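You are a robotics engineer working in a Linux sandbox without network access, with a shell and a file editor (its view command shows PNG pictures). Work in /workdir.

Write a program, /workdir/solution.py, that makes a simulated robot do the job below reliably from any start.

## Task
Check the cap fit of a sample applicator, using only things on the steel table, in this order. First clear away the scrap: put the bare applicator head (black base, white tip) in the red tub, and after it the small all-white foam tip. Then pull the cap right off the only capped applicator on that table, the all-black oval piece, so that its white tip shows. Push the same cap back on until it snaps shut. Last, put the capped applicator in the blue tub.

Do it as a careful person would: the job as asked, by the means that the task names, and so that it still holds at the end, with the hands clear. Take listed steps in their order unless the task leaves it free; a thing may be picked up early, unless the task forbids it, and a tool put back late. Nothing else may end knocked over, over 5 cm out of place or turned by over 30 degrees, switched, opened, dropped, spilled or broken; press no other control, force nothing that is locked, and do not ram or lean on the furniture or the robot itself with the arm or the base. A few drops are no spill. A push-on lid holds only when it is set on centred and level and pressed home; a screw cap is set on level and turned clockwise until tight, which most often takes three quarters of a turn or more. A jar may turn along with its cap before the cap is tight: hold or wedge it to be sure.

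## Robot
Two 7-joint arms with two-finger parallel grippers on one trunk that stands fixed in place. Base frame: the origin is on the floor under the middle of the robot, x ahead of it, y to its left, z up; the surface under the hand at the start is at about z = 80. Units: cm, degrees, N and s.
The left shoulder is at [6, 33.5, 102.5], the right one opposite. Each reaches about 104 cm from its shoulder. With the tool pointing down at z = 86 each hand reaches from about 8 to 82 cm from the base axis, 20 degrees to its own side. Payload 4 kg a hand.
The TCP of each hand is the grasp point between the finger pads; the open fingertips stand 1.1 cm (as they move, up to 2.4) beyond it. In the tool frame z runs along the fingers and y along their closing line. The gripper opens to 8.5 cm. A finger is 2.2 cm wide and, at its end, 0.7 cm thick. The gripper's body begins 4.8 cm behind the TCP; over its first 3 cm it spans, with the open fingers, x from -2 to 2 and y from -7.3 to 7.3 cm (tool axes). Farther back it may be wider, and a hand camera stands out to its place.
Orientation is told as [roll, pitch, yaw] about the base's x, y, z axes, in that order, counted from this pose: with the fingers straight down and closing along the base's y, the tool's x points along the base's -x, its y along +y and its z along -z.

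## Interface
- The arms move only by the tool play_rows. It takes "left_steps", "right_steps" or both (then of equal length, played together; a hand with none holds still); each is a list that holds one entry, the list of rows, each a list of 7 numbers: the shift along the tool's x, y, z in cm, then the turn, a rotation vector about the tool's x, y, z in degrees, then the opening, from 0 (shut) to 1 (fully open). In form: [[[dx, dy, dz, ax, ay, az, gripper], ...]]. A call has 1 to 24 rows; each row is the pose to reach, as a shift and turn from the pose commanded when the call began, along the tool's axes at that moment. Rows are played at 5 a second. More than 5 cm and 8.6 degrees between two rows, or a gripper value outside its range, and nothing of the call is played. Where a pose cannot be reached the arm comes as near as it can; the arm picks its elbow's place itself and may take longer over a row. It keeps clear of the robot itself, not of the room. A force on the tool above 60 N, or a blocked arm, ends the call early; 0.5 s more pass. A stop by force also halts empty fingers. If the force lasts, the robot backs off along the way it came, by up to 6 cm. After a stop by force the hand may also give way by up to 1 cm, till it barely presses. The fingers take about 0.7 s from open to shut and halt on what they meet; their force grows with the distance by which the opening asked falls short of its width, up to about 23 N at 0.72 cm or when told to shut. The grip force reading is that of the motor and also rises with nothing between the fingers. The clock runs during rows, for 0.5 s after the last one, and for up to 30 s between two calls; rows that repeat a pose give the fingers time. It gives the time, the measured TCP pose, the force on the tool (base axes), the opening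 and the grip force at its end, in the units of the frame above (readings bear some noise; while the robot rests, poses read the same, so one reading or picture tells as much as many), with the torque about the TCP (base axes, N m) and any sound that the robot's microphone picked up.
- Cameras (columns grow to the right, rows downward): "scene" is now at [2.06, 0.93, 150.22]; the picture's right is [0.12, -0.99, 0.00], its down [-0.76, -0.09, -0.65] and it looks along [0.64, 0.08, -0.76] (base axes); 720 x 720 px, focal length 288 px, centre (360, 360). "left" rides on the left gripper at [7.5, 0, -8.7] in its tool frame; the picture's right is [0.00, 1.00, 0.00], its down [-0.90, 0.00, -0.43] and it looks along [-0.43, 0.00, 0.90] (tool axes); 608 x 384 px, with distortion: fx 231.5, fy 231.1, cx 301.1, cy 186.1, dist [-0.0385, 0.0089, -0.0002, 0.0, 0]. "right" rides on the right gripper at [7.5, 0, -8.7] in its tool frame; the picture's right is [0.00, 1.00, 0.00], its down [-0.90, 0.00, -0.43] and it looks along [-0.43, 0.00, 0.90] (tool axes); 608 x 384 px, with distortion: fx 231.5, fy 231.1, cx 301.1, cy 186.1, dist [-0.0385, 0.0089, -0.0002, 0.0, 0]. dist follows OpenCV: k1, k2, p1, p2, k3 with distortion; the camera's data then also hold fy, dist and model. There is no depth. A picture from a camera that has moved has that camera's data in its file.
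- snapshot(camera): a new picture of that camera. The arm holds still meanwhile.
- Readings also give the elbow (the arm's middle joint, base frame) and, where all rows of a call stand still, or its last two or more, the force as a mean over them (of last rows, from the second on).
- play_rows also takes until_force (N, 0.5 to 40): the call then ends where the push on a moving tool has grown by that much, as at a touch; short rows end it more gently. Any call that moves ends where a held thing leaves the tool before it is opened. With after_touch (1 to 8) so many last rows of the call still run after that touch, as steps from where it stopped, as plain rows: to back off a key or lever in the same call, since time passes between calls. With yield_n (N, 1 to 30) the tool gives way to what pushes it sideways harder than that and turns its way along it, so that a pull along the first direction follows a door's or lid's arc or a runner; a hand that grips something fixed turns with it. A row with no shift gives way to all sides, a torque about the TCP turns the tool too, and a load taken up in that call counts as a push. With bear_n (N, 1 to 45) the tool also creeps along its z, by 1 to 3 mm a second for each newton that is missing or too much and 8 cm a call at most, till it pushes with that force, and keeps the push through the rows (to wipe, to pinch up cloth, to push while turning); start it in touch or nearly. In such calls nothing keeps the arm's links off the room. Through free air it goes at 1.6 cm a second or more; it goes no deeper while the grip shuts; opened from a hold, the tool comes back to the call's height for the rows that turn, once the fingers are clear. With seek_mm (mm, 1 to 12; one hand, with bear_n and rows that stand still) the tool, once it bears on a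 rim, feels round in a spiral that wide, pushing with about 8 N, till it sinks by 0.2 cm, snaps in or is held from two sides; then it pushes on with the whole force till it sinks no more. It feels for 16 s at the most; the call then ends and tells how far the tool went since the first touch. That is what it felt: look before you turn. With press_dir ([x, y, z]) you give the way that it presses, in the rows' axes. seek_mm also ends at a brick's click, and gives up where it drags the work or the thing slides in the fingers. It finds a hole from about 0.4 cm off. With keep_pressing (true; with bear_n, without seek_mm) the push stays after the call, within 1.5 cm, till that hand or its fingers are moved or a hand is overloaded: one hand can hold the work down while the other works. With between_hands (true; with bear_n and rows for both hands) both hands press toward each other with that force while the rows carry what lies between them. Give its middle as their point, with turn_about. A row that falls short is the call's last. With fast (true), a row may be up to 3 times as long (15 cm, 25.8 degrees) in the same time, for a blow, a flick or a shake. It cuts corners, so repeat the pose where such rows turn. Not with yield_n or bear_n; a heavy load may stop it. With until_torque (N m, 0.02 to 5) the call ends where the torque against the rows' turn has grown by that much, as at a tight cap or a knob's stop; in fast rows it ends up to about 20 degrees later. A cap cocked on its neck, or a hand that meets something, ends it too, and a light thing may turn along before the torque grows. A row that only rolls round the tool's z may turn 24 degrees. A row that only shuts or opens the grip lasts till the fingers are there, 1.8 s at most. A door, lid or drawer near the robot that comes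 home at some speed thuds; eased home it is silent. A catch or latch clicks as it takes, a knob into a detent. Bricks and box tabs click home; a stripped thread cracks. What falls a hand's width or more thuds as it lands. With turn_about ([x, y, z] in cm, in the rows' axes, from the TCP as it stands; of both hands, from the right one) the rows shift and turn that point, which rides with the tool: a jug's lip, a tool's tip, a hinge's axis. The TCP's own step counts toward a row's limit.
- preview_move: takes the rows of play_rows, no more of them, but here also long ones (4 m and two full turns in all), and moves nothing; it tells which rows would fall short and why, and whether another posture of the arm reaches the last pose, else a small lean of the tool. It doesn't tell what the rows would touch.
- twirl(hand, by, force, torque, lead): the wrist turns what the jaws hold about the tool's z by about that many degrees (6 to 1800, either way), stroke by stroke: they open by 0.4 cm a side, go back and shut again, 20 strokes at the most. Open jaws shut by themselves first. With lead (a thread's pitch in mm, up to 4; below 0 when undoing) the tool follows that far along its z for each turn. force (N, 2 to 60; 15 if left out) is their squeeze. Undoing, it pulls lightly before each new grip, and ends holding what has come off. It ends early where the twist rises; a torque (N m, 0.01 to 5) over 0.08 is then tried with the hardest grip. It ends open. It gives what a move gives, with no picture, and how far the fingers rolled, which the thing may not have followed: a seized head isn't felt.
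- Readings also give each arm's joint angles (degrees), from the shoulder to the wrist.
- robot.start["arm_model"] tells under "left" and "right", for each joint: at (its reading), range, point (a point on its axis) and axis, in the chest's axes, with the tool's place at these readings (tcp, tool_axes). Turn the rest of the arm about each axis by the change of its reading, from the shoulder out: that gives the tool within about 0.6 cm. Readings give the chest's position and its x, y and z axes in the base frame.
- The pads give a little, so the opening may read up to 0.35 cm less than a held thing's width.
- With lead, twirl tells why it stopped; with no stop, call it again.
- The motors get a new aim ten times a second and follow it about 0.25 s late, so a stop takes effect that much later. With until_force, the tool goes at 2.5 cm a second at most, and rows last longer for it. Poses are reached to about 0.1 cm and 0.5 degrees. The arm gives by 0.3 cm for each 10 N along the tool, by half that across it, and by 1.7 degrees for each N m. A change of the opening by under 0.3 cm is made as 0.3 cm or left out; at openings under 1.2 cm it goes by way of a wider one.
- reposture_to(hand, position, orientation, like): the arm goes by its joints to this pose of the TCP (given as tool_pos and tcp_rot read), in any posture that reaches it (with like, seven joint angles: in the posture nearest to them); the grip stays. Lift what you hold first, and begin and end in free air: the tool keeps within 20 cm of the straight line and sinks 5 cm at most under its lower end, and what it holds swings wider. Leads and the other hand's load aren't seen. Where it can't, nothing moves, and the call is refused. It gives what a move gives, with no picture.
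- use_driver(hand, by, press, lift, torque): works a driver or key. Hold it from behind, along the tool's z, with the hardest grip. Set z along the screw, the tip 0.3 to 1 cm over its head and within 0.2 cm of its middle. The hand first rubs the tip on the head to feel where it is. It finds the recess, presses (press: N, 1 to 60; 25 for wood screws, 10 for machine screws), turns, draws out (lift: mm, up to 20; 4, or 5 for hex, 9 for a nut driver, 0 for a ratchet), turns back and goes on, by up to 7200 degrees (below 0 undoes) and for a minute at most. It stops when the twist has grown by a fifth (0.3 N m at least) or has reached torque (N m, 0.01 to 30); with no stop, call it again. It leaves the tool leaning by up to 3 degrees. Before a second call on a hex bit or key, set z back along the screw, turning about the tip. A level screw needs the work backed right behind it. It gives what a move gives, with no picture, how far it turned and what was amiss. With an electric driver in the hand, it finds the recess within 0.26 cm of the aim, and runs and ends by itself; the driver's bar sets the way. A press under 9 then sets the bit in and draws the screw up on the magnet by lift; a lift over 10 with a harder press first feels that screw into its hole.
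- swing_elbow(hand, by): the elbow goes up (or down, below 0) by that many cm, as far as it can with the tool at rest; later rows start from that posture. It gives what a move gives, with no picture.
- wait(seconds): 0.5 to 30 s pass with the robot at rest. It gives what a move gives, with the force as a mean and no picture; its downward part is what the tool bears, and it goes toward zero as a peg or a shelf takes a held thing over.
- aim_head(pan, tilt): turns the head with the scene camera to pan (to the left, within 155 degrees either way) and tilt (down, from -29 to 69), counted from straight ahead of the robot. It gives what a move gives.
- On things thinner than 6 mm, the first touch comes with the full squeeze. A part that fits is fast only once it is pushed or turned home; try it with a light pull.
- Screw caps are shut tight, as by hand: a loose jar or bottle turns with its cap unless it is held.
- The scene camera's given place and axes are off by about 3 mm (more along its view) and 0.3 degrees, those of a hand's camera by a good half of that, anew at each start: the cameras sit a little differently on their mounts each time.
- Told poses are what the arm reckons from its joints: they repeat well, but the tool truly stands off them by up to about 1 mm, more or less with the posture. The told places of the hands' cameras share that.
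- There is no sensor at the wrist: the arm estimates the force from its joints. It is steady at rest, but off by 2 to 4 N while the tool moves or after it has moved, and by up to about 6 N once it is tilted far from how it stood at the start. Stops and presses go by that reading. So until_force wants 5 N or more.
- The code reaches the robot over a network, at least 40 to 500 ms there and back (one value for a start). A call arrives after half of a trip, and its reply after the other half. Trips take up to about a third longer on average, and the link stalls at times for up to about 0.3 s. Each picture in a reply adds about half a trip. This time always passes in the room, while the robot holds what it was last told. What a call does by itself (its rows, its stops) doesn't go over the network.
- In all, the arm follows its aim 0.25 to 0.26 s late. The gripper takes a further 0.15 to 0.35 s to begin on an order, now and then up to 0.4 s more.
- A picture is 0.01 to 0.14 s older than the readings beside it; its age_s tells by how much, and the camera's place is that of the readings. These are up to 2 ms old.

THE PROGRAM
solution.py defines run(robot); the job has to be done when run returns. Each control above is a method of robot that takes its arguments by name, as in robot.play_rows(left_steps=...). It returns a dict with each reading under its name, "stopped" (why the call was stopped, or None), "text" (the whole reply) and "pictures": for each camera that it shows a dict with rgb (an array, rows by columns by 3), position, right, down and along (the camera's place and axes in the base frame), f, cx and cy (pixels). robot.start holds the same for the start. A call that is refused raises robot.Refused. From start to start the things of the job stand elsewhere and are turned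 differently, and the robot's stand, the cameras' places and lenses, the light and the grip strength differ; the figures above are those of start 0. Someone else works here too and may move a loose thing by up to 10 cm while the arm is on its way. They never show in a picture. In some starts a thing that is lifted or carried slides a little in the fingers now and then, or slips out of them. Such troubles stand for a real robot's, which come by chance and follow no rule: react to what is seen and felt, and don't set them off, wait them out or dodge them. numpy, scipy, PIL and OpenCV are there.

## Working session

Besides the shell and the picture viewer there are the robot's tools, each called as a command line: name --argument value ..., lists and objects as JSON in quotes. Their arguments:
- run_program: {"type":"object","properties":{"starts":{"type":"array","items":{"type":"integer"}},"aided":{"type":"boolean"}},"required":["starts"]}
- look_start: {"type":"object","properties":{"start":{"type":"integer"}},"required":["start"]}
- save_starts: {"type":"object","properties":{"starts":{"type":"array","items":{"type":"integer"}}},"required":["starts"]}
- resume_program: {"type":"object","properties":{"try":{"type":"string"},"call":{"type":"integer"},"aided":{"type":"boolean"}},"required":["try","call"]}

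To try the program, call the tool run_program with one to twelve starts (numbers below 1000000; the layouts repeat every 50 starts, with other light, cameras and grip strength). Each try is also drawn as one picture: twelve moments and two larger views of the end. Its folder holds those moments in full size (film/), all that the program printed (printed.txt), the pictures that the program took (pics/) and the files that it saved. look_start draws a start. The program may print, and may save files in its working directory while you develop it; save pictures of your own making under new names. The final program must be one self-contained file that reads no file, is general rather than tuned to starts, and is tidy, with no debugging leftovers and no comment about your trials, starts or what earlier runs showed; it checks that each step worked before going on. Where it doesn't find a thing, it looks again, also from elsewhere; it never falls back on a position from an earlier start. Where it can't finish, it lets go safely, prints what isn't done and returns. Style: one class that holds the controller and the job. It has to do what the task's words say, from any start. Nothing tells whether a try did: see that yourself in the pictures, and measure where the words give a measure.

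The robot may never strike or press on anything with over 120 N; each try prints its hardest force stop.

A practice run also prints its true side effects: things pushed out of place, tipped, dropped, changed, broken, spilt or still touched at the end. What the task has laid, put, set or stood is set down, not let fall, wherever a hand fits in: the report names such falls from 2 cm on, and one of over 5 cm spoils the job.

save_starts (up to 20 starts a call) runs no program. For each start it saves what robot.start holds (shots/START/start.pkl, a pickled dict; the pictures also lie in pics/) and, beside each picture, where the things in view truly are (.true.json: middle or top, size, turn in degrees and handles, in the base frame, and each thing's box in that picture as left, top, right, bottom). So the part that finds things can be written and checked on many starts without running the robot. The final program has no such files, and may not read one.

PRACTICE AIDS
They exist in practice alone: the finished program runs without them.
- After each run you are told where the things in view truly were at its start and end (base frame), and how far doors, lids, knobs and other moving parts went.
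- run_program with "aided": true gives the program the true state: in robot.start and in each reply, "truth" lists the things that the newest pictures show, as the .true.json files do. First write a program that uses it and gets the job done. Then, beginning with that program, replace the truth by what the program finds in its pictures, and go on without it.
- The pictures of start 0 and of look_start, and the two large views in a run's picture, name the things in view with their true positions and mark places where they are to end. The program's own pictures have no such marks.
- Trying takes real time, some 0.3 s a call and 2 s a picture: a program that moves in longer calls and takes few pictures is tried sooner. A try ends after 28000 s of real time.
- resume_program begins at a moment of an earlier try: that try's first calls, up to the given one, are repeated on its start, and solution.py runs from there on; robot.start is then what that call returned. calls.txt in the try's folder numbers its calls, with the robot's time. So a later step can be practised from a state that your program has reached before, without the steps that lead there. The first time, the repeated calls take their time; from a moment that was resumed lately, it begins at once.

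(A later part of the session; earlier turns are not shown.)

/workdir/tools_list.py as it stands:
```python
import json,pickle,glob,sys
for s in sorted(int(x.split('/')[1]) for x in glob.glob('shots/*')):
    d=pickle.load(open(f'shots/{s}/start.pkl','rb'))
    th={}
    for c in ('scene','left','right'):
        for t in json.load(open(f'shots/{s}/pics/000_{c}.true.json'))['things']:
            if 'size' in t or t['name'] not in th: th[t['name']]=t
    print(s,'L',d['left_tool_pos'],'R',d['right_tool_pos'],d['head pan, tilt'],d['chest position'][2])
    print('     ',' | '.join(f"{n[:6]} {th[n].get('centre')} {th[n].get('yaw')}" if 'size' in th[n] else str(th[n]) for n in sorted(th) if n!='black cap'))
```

View /workdir/view/m_scene.png

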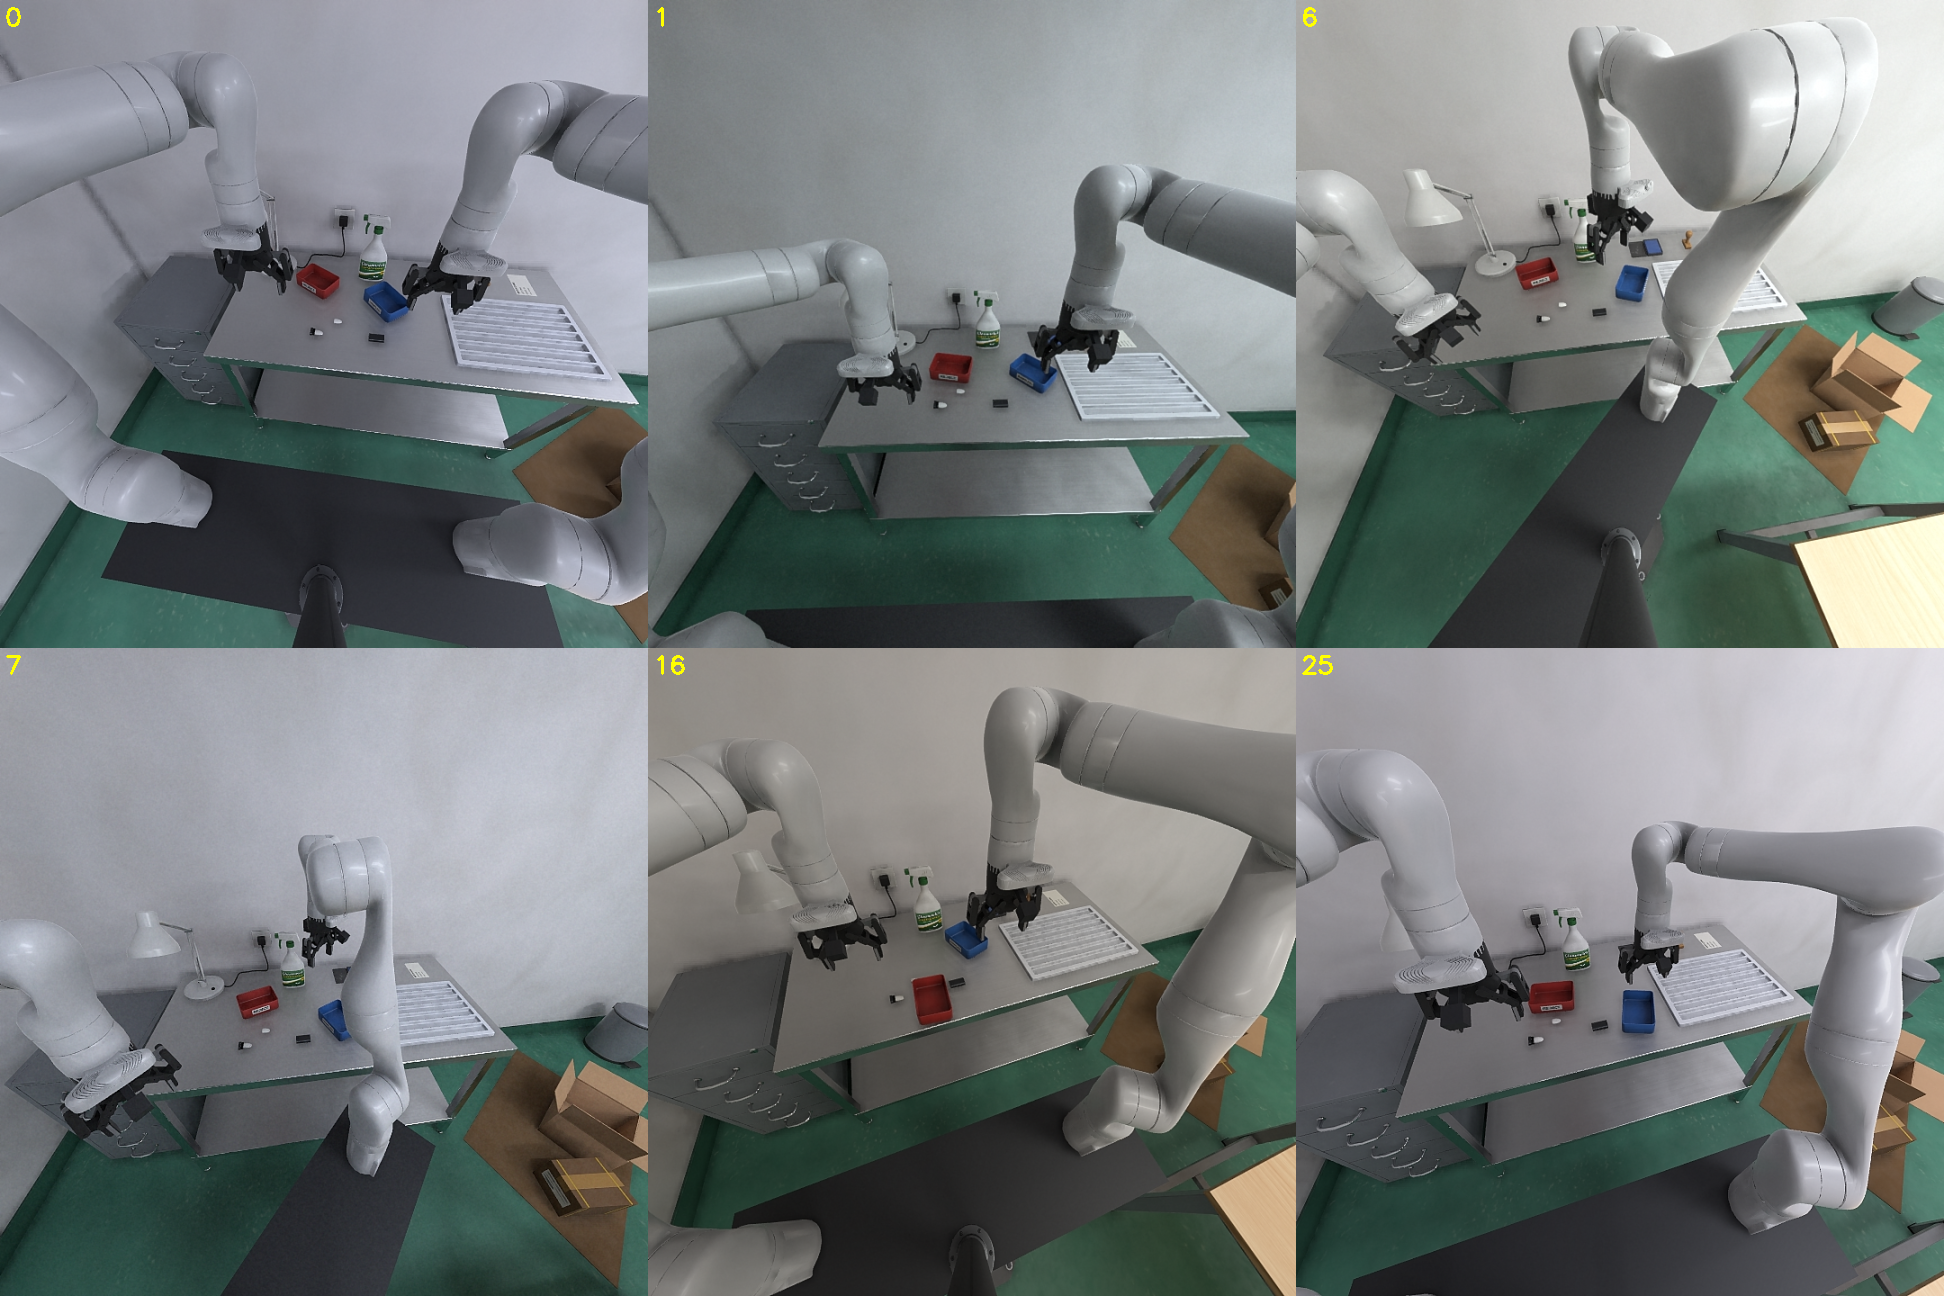

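View /workdir/view/m_right.png

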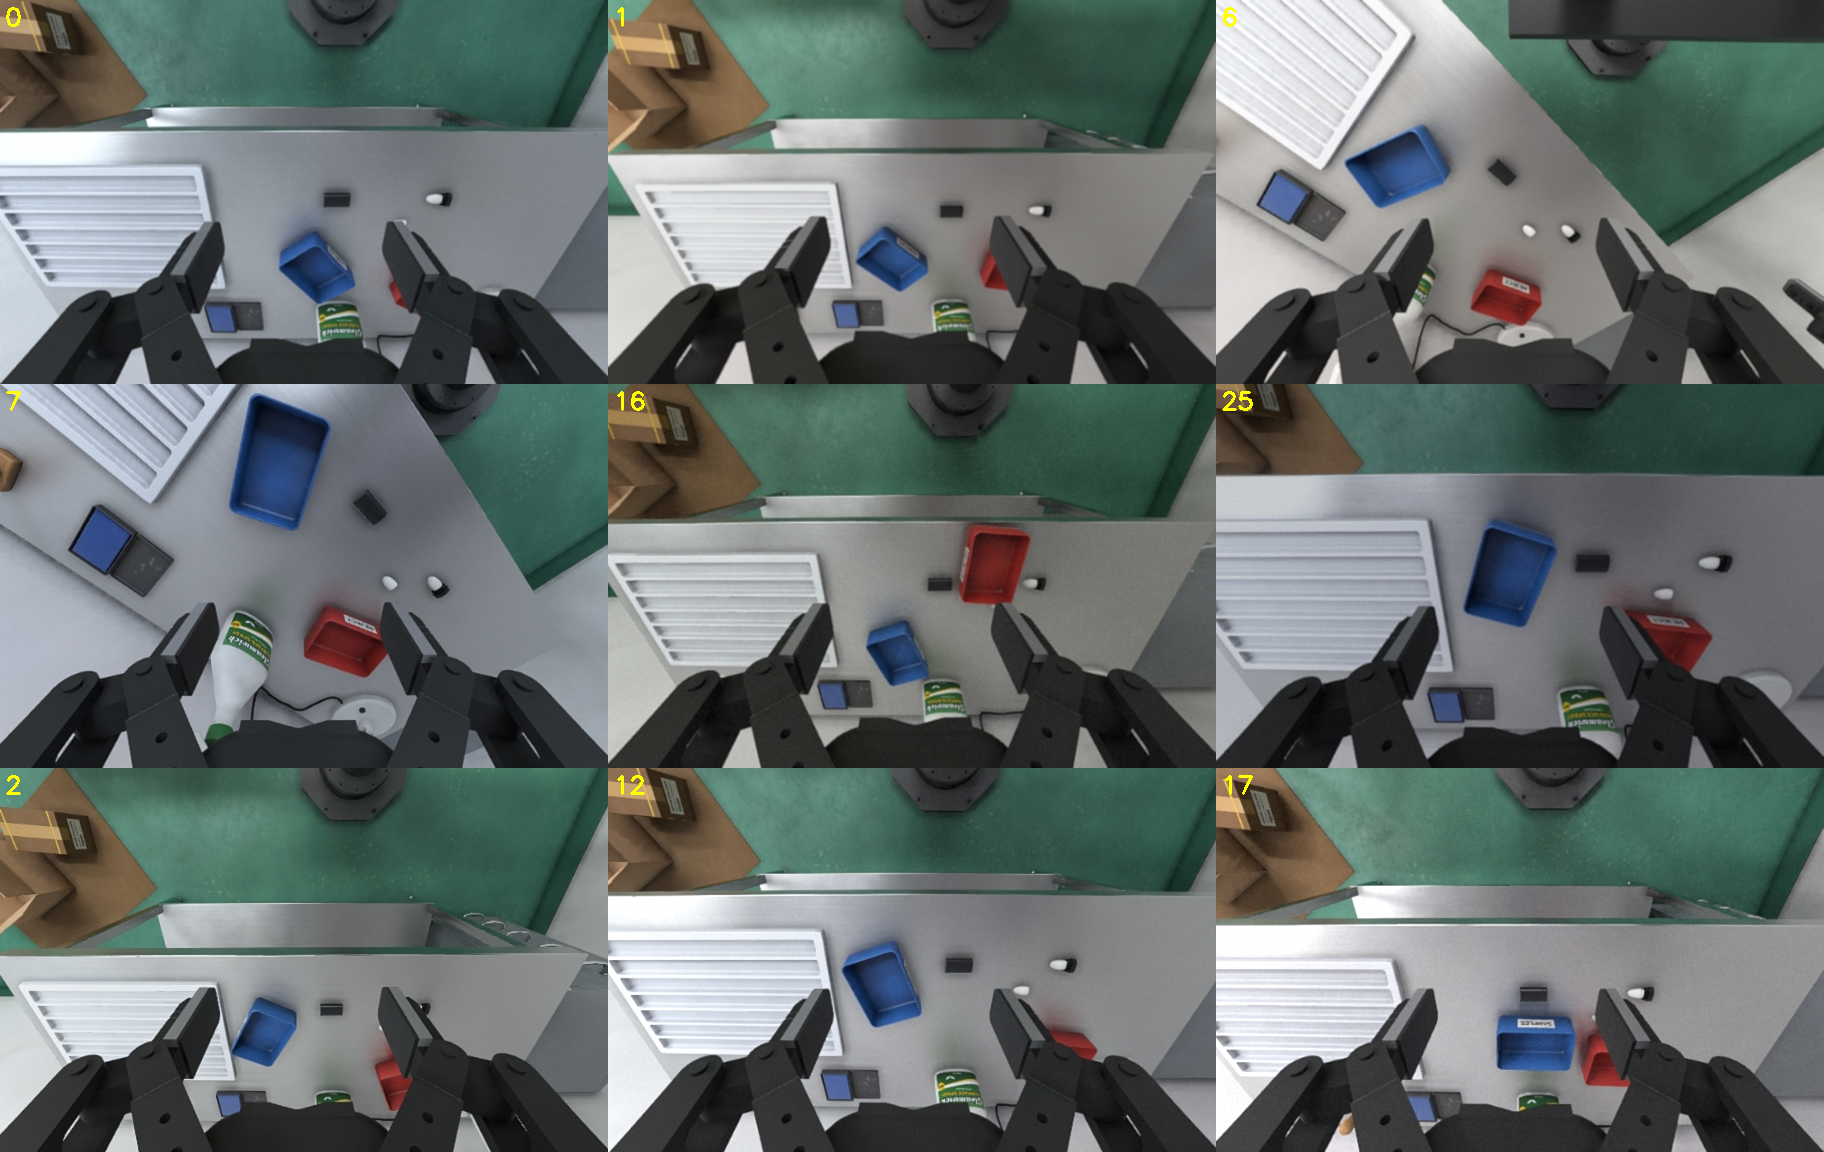

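```bash
cd /workdir; python3 tools_list.py | tail -20 | cut -c1-260
```

```text
40 L [43.67, 14.29, 112.07] R [41.77, -19.22, 111.69] [-2.0, 49.0] 102.49
      applic [62.0, 9.8, 80.7] 0.0 | capped [62.0, -10.2, 80.9] 0.0 | reject [88.7, 15.2, 82.5] 0.0 | sample [74.0, -14.6, 82.5] 43.0 | spare  [68.0, 3.0, 80.6] 0.0
41 L [43.57, 14.58, 106.7] R [48.43, -24.66, 106.75] [-12.7, 48.1] 102.49
      applic [62.0, 4.8, 80.7] 0.0 | capped [62.0, -15.2, 80.9] 0.0 | reject [76.5, 8.7, 82.5] 82.0 | sample [79.8, -28.3, 82.5] -124.0 | spare  [68.0, -2.0, 80.6] 0.0
42 L [43.38, 15.45, 114.36] R [43.41, -15.16, 106.51] [-11.1, 53.6] 102.48
      applic [57.0, 9.8, 80.7] 0.0 | capped [57.0, -10.2, 80.9] 0.0 | reject [83.2, 13.2, 82.5] 64.0 | sample [72.3, -18.4, 82.5] 125.0 | spare  [63.0, 3.0, 80.6] 0.0
43 L [37.44, -4.2, 112.11] R [40.27, -48.03, 113.45] [-40.0, 42.3] 102.48
      applic [57.9, -36.9, 80.7] -45.0 | capped [43.7, -51.0, 80.9] -45.0 | reject [77.1, -52.3, 82.5] -129.0 | sample [48.3, -68.5, 82.5] -33.0 | spare  [57.3, -46.0, 80.6] -45.0 | spray  [68.3, -72.5, 93.5] -135.0
44 L [37.43, -3.99, 104.1] R [33.89, -46.9, 115.44] [-37.9, 45.6] 102.47
      applic [54.3, -33.3, 80.7] -45.0 | capped [40.2, -47.5, 80.9] -45.0 | reject [69.9, -47.6, 82.5] -11.0 | sample [54.3, -59.2, 82.5] 19.0 | spare  [53.7, -42.4, 80.6] -45.0 | {'name': 'spray bottle trigger', 'centre': [67.4, -66.4, 102.5], 'handles': [[67
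45 L [43.73, 14.16, 112.31] R [48.2, -25.13, 107.25] [-11.6, 38.9] 102.48
      applic [62.0, 9.8, 80.7] 0.0 | capped [62.0, -10.2, 80.9] 0.0 | reject [81.0, 12.9, 82.5] 124.0 | sample [69.1, -26.9, 82.5] 164.0 | spare  [68.0, 3.0, 80.6] 0.0
46 L [45.45, -6.75, 112.07] R [38.85, -58.27, 110.4] [-42.6, 38.3] 102.48
      applic [54.3, -33.4, 80.7] -45.0 | capped [40.2, -47.5, 80.9] -45.0 | reject [63.1, -51.9, 82.5] 160.0 | sample [47.0, -67.6, 82.5] -37.0 | spare  [53.7, -42.4, 80.6] -45.0 | spray  [64.8, -69.0, 93.5] -135.0
47 L [42.58, 17.46, 111.18] R [41.65, -19.45, 116.17] [-5.1, 55.4] 102.48
      applic [57.0, 14.8, 80.7] 0.0 | capped [57.0, -5.2, 80.9] 0.0 | reject [80.8, 13.3, 82.5] 125.0 | sample [71.5, -19.3, 82.5] -8.0 | spare  [63.0, 8.0, 80.6] 0.0
48 L [42.9, 16.62, 109.45] R [41.43, -19.87, 111.41] [-3.4, 33.1] 102.47
      applic [67.0, 4.8, 80.7] 0.0 | capped [67.0, -15.2, 80.9] 0.0 | reject [91.7, 10.6, 82.5] -6.0 | sample [79.5, -27.4, 82.5] -62.0 | spare  [73.0, -2.0, 80.6] 0.0
49 L [44.32, 12.33, 110.85] R [40.79, -21.16, 114.35] [-7.5, 37.1] 102.48
      applic [62.0, 9.8, 80.7] 0.0 | capped [62.0, -10.2, 80.9] 0.0 | reject [80.4, -5.5, 82.5] 94.0 | sample [80.6, -22.8, 82.5] -25.0 | spare  [68.0, 3.0, 80.6] 0.0
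```

```bash
cd /workdir; mkdir -p dev; cat > dev/base.py <<'E'
import numpy as np, cv2, pickle
from scipy.spatial.transform import Rotation as Rot
R0=np.diag([-1.,1,-1])
def rot(rpy): return Rot.from_euler('xyz',rpy,degrees=True).as_matrix()@R0
def rpy(R): return Rot.from_matrix(R@R0).as_euler('xyz',degrees=True)
class B:
    def __init__(s,robot):
        s.r=robot; s.last=robot.start; s.g={h:min(1,robot.start[h+'_width']/8.5) for h in('left','right')}
        s.cmd={h:s.pose(h) for h in ('left','right')}
    def pose(s,h): return np.array(s.last[h+'_tool_pos'],float),rot(s.last[h+'_tcp_rot'])
    def move(s,goals,step=4.,ang=8.,n=None,show=False,**kw):
        N=1
        for h,(p,R,g) in goals.items():
            p0,Ra=s.cmd[h]
            N=max(N,int(np.ceil(np.linalg.norm(p-p0)/step)),int(np.ceil(np.degrees(Rot.from_matrix(Ra.T@R).magnitude())/ang)))
        if n: N=max(N,n)
        st={h:s.cmd[h] for h in goals}
        i=0
        while i<N:
            j=min(N,i+24); a={}; end={}
            for h,(p,R,g) in goals.items():
                p0,Ra=st[h]; rv=Rot.from_matrix(Ra.T@R).as_rotvec(); pc,Rc=s.cmd[h]; rows=[]
                if g is not None: s.g[h]=g
                for k in range(i+1,j+1):
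                    pk=p0+(p-p0)*k/N; Rk=Ra@Rot.from_rotvec(rv*k/N).as_matrix()
                    rows.append([*map(float,Rc.T@(pk-pc)),*map(float,Rot.from_matrix(Rc.T@Rk).as_rotvec(degrees=True)),float(s.g[h])])
                a[h+'_steps']=[rows]; end[h]=(pk,Rk)
            s.last=s.r.play_rows(**a,**kw); s.cmd.update(end)
            if show: print(s.last['text'],list(s.last['pictures']))
            if s.last['stopped']:
                print('STOP',s.last['stopped'])
                for h in goals: s.cmd[h]=s.pose(h)
                break
            i=j
        return s.last
    def rep(s,tag=''):
        l=s.last
        print(tag,'t',l['clock'],' | '.join(f"{h[0]} {l[h+'_tool_pos']} {l[h+'_tcp_rot']} F{l[h+'_contact_force']} w{l[h+'_width']} g{l[h+'_grasp_force']}" for h in('left','right')),l.get('sound',''))
    def snap(s,c):
        r=s.r.snapshot(camera=c); return r['pictures'][c]
E
cat > dev/e1.py <<'E'
def run(robot):
    b=B(robot)
    print(robot.start.get('truth'))
    A=np.array([57,-10.5,80.9])
    b.move({'right':(A+[0,0,14],rot([0,0,0]),1.0)},show=True)
    print({k:v for k,v in b.last.items() if k not in('text','pictures')})
    r=robot.snapshot(camera='right'); print({k:v for k,v in r.items() if k not in('pictures',)})
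    for z in (7,3.5):
        b.move({'right':(A+[0,0,z],rot([0,0,0]),1.0)}); b.rep(); b.snap('right')
    b.move({'right':(A+[6,0,3.5],rot([0,-20,0]),1.0)}); b.rep(); b.snap('right')
    b.move({'right':(A+[0,0,8],rot([0,0,90]),1.0)}); b.rep(); b.snap('right')
    b.move({'right':(A+[0,0,3.5],rot([0,0,90]),1.0)}); b.rep(); b.snap('right')
    b.move({'right':(np.array([42,-25,110.]),rot([0,0,0]),1.0)}); b.rep()
    H=np.array([57,9.8,80.9])
    b.move({'left':(H+[3,-2,8],rot([0,0,0]),1.0)}); b.rep(); b.snap('left')
    b.move({'left':(H+[0,0,3.5],rot([0,0,0]),1.0)}); b.rep(); b.snap('left')
    b.move({'left':(H+[6,0,3.5],rot([0,-20,0]),1.0)}); b.rep(); b.snap('left')
    b.move({'left':(H+[0,0,10],rot([0,0,0]),0.0)}); b.rep(); b.snap('left')
    r=robot.preview_move(left_steps=[[[-40,0,0,0,0,0,0]]]); print({k:v for k,v in r.items() if k not in('pictures',)})
    r=robot.preview_move(left_steps=[[[-4,0,0,0,0,0,0]]]); print({k:v for k,v in r.items() if k not in('pictures',)})
    b.snap('scene')
E
cat dev/base.py dev/e1.py > solution.py
```

```text
(no output)
```

run_program --starts '[0]' --aided true

```text
start 0: the program ran to its end; ended at 25 s after 24 calls; force stops 0; side effects: none; picture: runs/004_start0/film.png
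truly, at the start (base frame, cm): applicator head middle [57.0, 9.8, 80.7], turned 0.0 degrees; reject tub middle [81.6, 12.8, 82.5], turned 57.0 degrees; spare white tip middle [63.0, 3.0, 80.6], turned 0.0 degrees; capped applicator middle [57.0, -10.2, 80.9], turned 0.0 degrees; sample tub middle [73.4, -13.9, 82.5], turned 38.0 degrees; black cap middle [57.0, -10.9, 80.9], turned 0.0 degrees
truly, at the end (base frame, cm): applicator head middle [57.0, 9.8, 80.7], turned 0.0 degrees; reject tub middle [81.6, 12.8, 82.5], turned 57.0 degrees; spare white tip middle [63.0, 3.0, 80.6], turned 0.0 degrees; capped applicator middle [57.0, -10.2, 80.9], turned 0.0 degrees; sample tub middle [73.5, -13.7, 82.5], turned 37.0 degrees; black cap middle [57.0, -10.9, 80.9], turned 0.0 degrees; inspection lamp middle [81.7, 32.0, 102.8], turned -90.0 degrees; spray bottle middle [89.6, -8.0, 93.5], turned -90.0 degrees; spray bottle trigger middle [89.6, -4.3, 102.5], turned to -0.0 degrees (shut 0.0, open 20.0); inspection lamp switch middle [88.9, 27.3, 82.2], slid to -0.0 (shut 0.0, open 0.2); inspection lamp cord middle [100.1, 11.7, 82.8]
truly, parts that move: spray bottle trigger turns from 0 (shut) to 20 (open) degrees: -0 at the start, -0 to -0 on the way, -0 at the end; inspection lamp switch slides from 0 (shut) to 2 (open) mm: -0 at the start, -0 to -0 on the way, -0 at the end
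81.8]}, {'name': 'sample tub', 'centre': [73.5, -13.7, 82.5], 'size': [15.0, 10.5, 5.0], 'yaw': 37.0, 'tilt': 0, 'foot_top_z': [80.0, 85.0]}, {'name': 'black cap', 'centre': [57.0, -10.9, 80.9], 'size': [3.1, 1.8, 4.2], 'yaw': 0.0, 'tilt': 90, 'foot_top_z': [80.0, 81.8]}, {'name': 'inspection lamp', 'centre': [81.7, 32.0, 102.8], 'size': [17.0, 37.4, 45.6], 'yaw': -90.0, 'tilt': 0, 'foot_top_z': [80.0, 125.6]}, {'name': 'spray bottle', 'centre': [89.6, -8.0, 93.5], 'size': [11.1, 5.8, 27.0], 'yaw': -90.0, 'tilt': 0, 'foot_top_z': [80.0, 107.0]}, {'name': 'spray bottle trigger', 'centre': [89.6, -4.3, 102.5], 'handles': [[89.6, -3.6, 102.0]], 'moves': 'turns', 'axis': [-1.0, 0.0, 0.0], 'pivot': [89.6, -4.7, 104.8], 'now': -0.0, 'shut_open': [0.0, 20.0]}, {'name': 'inspection lamp cord', 'centre': [100.1, 11.7, 82.8], 'corners': [[91.9, 23.4, 80.7], [91.9, 23.4, 80.7], [101.8, 3.8, 83.5], [102.8, 5.2, 93.4]], 'top_z': 94.0}]}
{'stopped': None, 'text': 'every row is in reach', 'every row is in reach': '', 'truth': [{'name': 'applicator head', 'centre': [57.0, 9.8, 80.7], 'size': [3.1, 1.8, 4.4], 'yaw': 0.0, 'tilt': 99, 'foot_top_z': [79.5, 81.9]}, {'name': 'reject tub', 'centre': [81.6, 12.8, 82.5], 'size': [15.0, 10.5, 5.0], 'yaw': 57.0, 'tilt': 0, 'foot_top_z': [80.0, 85.0]}, {'name': 'spare white tip', 'centre': [63.0, 3.0, 80.6], 'size': [2.1, 1.2, 2.8], 'yaw': 0.0, 'tilt': 96, 'foot_top_z': [79.8, 81.3]}, {'name': 'capped applicator', 'centre': [57.0, -10.2, 80.9], 'size': [3.1, 1.8, 4.4], 'yaw': 0.0, 'tilt': 90, 'foot_top_z': [80.0, 81.8]}, {'name': 'sample tub', 'centre': [73.5, -13.7, 82.5], 'size': [15.0, 10.5, 5.0], 'yaw': 37.0, 'tilt': 0, 'foot_top_z': [80.0, 85.0]}, {'name': 'black cap', 'centre': [57.0, -10.9, 80.9], 'size': [3.1, 1.8, 4.2], 'yaw': 0.0, 'tilt':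 90, 'foot_top_z': [80.0, 81.8]}, {'name': 'inspection lamp', 'centre': [81.7, 32.0, 102.8], 'size': [17.0, 37.4, 45.6], 'yaw': -90.0, 'tilt': 0, 'foot_top_z': [80.0, 125.6]}, {'name': 'spray bottle', 'centre': [89.6, -8.0, 93.5], 'size': [11.1, 5.8, 27.0], 'yaw': -90.0, 'tilt': 0, 'foot_top_z': [80.0, 107.0]}, {'name': 'spray bottle trigger', 'centre': [89.6, -4.3, 102.5], 'handles': [[89.6, -3.6, 102.0]], 'moves': 'turns', 'axis': [-1.0, 0.0, 0.0], 'pivot': [89.6, -4.7, 104.8], 'now': -0.0, 'shut_open': [0.0, 20.0]}, {'name': 'inspection lamp cord', 'centre': [100.1, 11.7, 82.8], 'corners': [[91.9, 23.4, 80.7], [91.9, 23.4, 80.7], [101.8, 3.8, 83.5], [102.8, 5.2, 93.4]], 'top_z': 94.0}]}
```

```bash
cd /workdir/runs/004_start0; ls . pics; cat calls.txt | cut -c1-200; sed "s/'truth': .*//" printed.txt | cut -c1-1500
```

```text
.:
calls.txt
film
film.png
pics
printed.txt
solution.py

pics:
000_left.json
000_left.png
000_right.json
000_right.png
000_scene.json
000_scene.png
002_right.json
002_right.png
004_right.json
004_right.png
007_right.json
007_right.png
009_right.json
009_right.png
012_right.json
012_right.png
014_right.json
014_right.png
018_left.json
018_left.png
020_left.json
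020_left.png
023_left.json
023_left.png
025_left.json
025_left.png
028_scene.json
028_scene.png
1 1.9 s play_rows
2 2.1 s snapshot
3 3.5 s play_rows
4 3.8 s snapshot
5 5.0 s play_rows
6 5.3 s snapshot
7 6.8 s play_rows
8 7.1 s snapshot
9 10.6 s play_rows
10 10.8 s snapshot
11 12.2 s play_rows
12 12.6 s snapshot
13 15.9 s play_rows
14 18.4 s play_rows
15 18.7 s snapshot
16 20.1 s play_rows
17 20.4 s snapshot
18 21.9 s play_rows
19 22.1 s snapshot
20 23.6 s play_rows
21 23.9 s snapshot
22 24.3 s preview_move
23 24.7 s preview_move
24 25.0 s snapshot
[{'name': 'applicator head', 'centre': [57.0, 9.8, 80.7], 'size': [3.1, 1.8, 4.4], 'yaw': 0.0, 'tilt': 99, 'foot_top_z': [79.5, 81.9]}, {'name': 'reject tub', 'centre': [81.6, 12.8, 82.5], 'size': [15.0, 10.5, 5.0], 'yaw': 57.0, 'tilt': 0, 'foot_top_z': [80.0, 85.0]}, {'name': 'spare white tip', 'centre': [63.0, 3.0, 80.6], 'size': [2.1, 1.2, 2.8], 'yaw': 0.0, 'tilt': 96, 'foot_top_z': [79.8, 81.3]}, {'name': 'capped applicator', 'centre': [57.0, -10.2, 80.9], 'size': [3.1, 1.8, 4.4], 'yaw': 0.0, 'tilt': 90, 'foot_top_z': [80.0, 81.8]}, {'name': 'sample tub', 'centre': [73.4, -13.9, 82.5], 'size': [15.0, 10.5, 5.0], 'yaw': 38.0, 'tilt': 0, 'foot_top_z': [80.0, 85.0]}, {'name': 'black cap', 'centre': [57.0, -10.9, 80.9], 'size': [3.1, 1.8, 4.2], 'yaw': 0.0, 'tilt': 90, 'foot_top_z': [80.0, 81.8]}]
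clock: 1.9
left_tool_pos: [41.75, 19.21, 113.6]
left_tcp_rot: [0.0, 0.0, 0.0]
left_contact_force: [-1.0, -0.1, -0.9]
left_wrist_torque: [0.08, -0.01, -0.03]
left_width: 8.52
left_grasp_force: 0.0
left_joint angles: [4.3, 10.6, -20.9, 79.0, 3.8, 91.2, 155.2]
left_elbow: [13.5, 33.0, 143.89]
right_tool_pos: [57.11, -10.43, 94.94]
right_tcp_rot: [0.0, 0.1, -0.2]
right_contact_force: [-0.6, 0.5, -0.6]
right_wrist_torque: [-0.16, 0.14, 0.04]
right_width: 8.52
right_grasp_force: 0.1
right_joint angles: [4.4, 43.9, -39.6, 68.7, 26.9, 76.3, 137.7]
right_elbow: [34.92, -31.4, 133.1]
right joints allow a turn about the tool's z of: [360.0, -50.0]
chest position: [0.0, -0.02, 102.47]
chest axes: [[1.0, 0.0, 0.0], [0.0, 1.0, 0.0], [0.0, 0.0, 1.0]]
head pan, tilt: [7.0, 49.8] []
{'stopped': None, 'clock': 1.9, 'left_tool_pos': [41.75, 19.21, 113.6], 'left_tcp_rot': [0.0, 0.0, 0.0], 'left_contact_force': [-1.0, -0.1, -0.9], 'left_wrist_torque': [0.08, -0.01, -0.03], 'left_width': 8.52, 'left_grasp_force': 0.0, 'left_joint angles': [4.3, 10.6, -20.9, 79.0, 3.8, 91.2, 155.2], 'left_elbow': [13.5, 33.0, 143.89], 'right_tool_pos': [57.11, -10.43, 94.94], 'right_tcp_rot': [0.0, 0.1, -0.2], 'right_contact_force': [-0.6, 0.5, -0.6], 'right_wrist_torque': [-0.16, 0.14, 0.04], 'right_width': 8.52, 'right_grasp_force': 0.1, 'right_joint angles': [4.4, 43.9, -39.6, 68.7, 26.9, 76.3, 137.7], 'right_elbow': [34.92, -31.4, 133.1], "right joints allow a turn about the tool's z of": [360.0, -50.0], 'chest position': [0.0, -0.02, 102.47], 'chest axes': [[1.0, 0.0, 0.0], [0.0, 1.0, 0.0], [0.0, 0.0, 1.0]], 'head pan, tilt': [7.0, 49.8], 
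{'stopped': None, 'text': 'taken', 'taken': '', 
 t 3.5 l [41.74, 19.21, 113.6] [0.0, 0.0, 0.0] F[-1.4, -2.1, 1.2] w8.52 g0.0 | r [57.03, -10.44, 87.93] [0.1, -0.1, -0.2] F[-0.5, 0.8, 0.9] w8.52 g0.1 
 t 5.0 l [41.75, 19.21, 113.6] [0.0, 0.0, 0.0] F[0.9, 0.2, 0.6] w8.52 g0.0 | r [57.02, -10.51, 84.36] [0.0, 0.0, -0.2] F[-0.2, 1.2, 0.1] w8.52 g0.2 
 t 6.8 l [41.76, 19.2, 113.6] [0.0, 0.0, 0.0] F[1.6, -1.7, 1.7] w8.52 g0.1 | r [63.06, -10.49, 84.45] [-0.2, -19.8, 0.0] F[-2.4, 0.5, 0.7] w8.52 g0.1 
 t 10.6 l [41.75, 19.21, 113.61] [0.0, 0.0, 0.0] F[0.8, 0.4, 0.8] w8.52 g0.1 | r [58.63, -10.5, 87.72] [-3.1, -5.0, 66.8] F[-1.6, 0.6, 0.4] w8.52 g0.1 
 t 12.2 l [41.75, 19.2, 113.61] [0.0, 0.0, 0.0] F[0.8, 0.4, 0.8] w8.52 g0.1 | r [58.95, -10.29, 83.19] [-3.2, -5.0, 66.7] F[-0.4, 0.2, 0.6] w8.52 g0.1 
 t 15.9 l [41.75, 19.22, 113.6] [0.0, 0.0, 0.0] F[2.0, -1.0, -0.3] w8.52 g0.1 | r [37.37, -19.0, 106.67] [5.1, -3.3, -23.7] F[-0.4, 0.8, 0.2] w8.52 g0.0 
 t 18.4 l [59.97, 7.71, 88.88] [0.1, 0.2, 0.0] F[0.2, 0.2, 0.3] w8.52 g0.1 | r [37.36, -18.98, 106.64] [5.0, -3.2, -23.5] F[-0.2, 0.5, 0.1] w8.52 g0.0 
 t 20.1 l [56.98, 9.74, 84.48] [-0.1, -0.1, 0.0] F[1.5, -1.4, 0.8] w8.52 g0.1 | r [37.36, -18.98, 106.64] [5.0, -3.2, -23.5] F[-0.4, 0.5, 0.2] w8.52 g0.0 
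 t 21.9 l [63.0, 9.86, 84.39] [-0.1, -19.7, 0.1] F[-1.4, -0.4, 1.9] w8.52 g0.0 | r [37.37, -18.97, 106.64] [5.0, -3.2, -23.5] F[0.0, 0.6, 0.0] w8.52 g0.0 
 t 23.6 l [56.98, 9.83, 90.9] [0.1, 0.0, 0.1] F[0.2, -1.3, -0.9] w0.0 g18.0 | r [37.37, -18.98, 106.64] [5.0, -3.2, -23.5] F[-0.4, 0.8, -0.1] w8.52 g0.0 
{'stopped': None, 'text': 'left hand would fall short: row 1 (row 1: joint 4 at its end (1 is at the shoulder); short by 23.9 cm and 0.0 degrees; no clear posture reaches the last pose from here)', 'left hand would fall short': 'row 1 (row 1: joint 4 at its end (1 is at the shoulder); short by 23.9 cm and 0.0 degrees; no clear posture reaches the last pose from here)', 
{'stopped': None, 'text': 'every row is in reach', 'every row is in reach': '', 
```

View /workdir/runs/004_start0/film.png

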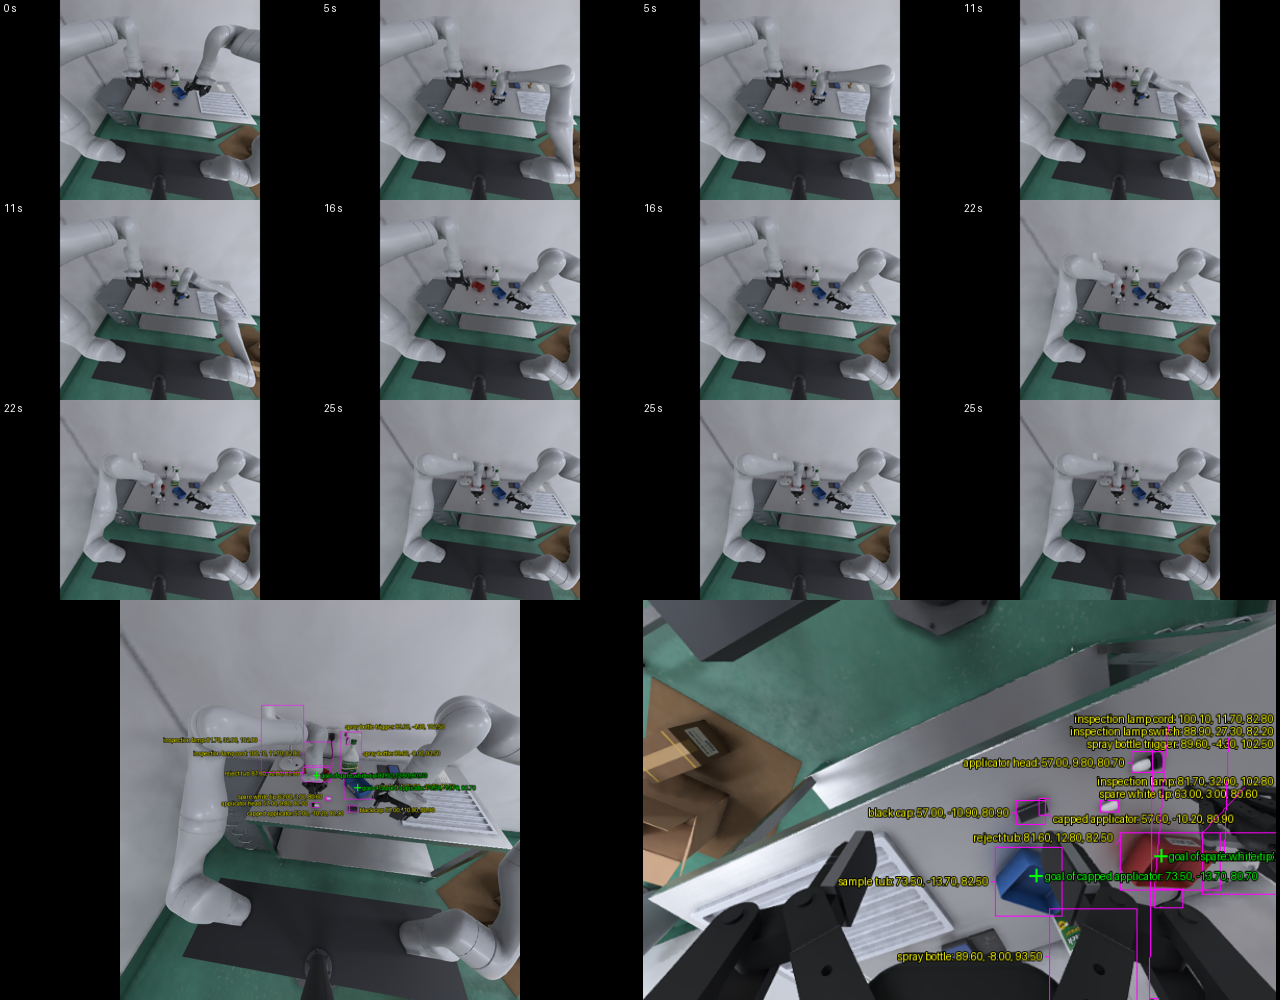

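```bash
cd /workdir; cat > dev/mont.py <<'E'
import sys,cv2,numpy as np
# usage: mont.py out cols scale x0,y0,x1,y1|- gamma files...
out,cols,sc,box,gam=sys.argv[1],int(sys.argv[2]),float(sys.argv[3]),sys.argv[4],float(sys.argv[5])
ims=[]
for f in sys.argv[6:]:
    im=cv2.imread(f)
    if box!='-':
        x0,y0,x1,y1=map(int,box.split(',')); im=im[y0:y1,x0:x1]
    im=cv2.resize(im,None,fx=sc,fy=sc,interpolation=cv2.INTER_CUBIC if sc>1 else cv2.INTER_AREA)
    im=(255*(im/255.)**gam).astype(np.uint8)
    p=f.split('/'); cv2.putText(im,(p[1][:14]+' ' if len(p)>2 else '')+p[-1][:-4],(3,14),0,0.45,(0,255,255),1)
    ims.append(im)
H=max(i.shape[0] for i in ims);W=max(i.shape[1] for i in ims)
ims=[np.pad(i,((0,H-i.shape[0]),(0,W-i.shape[1]),(0,0))) for i in ims]
while len(ims)%cols: ims.append(ims[0]*0)
cv2.imwrite(out,np.vstack([np.hstack(ims[i:i+cols]) for i in range(0,len(ims),cols)]))
E
P=runs/004_start0/pics; python3 dev/mont.py view/a.png 3 1 - 1 $P/00[2479]_right.png $P/014_right.png $P/0{18,20,23,25}_left.png
python3 dev/mont.py view/b.png 3 3.2 200,90,400,270 0.6 $P/00[479]_right.png $P/014_right.png $P/0{20,23}_left.png
```

```text
(no output)
```

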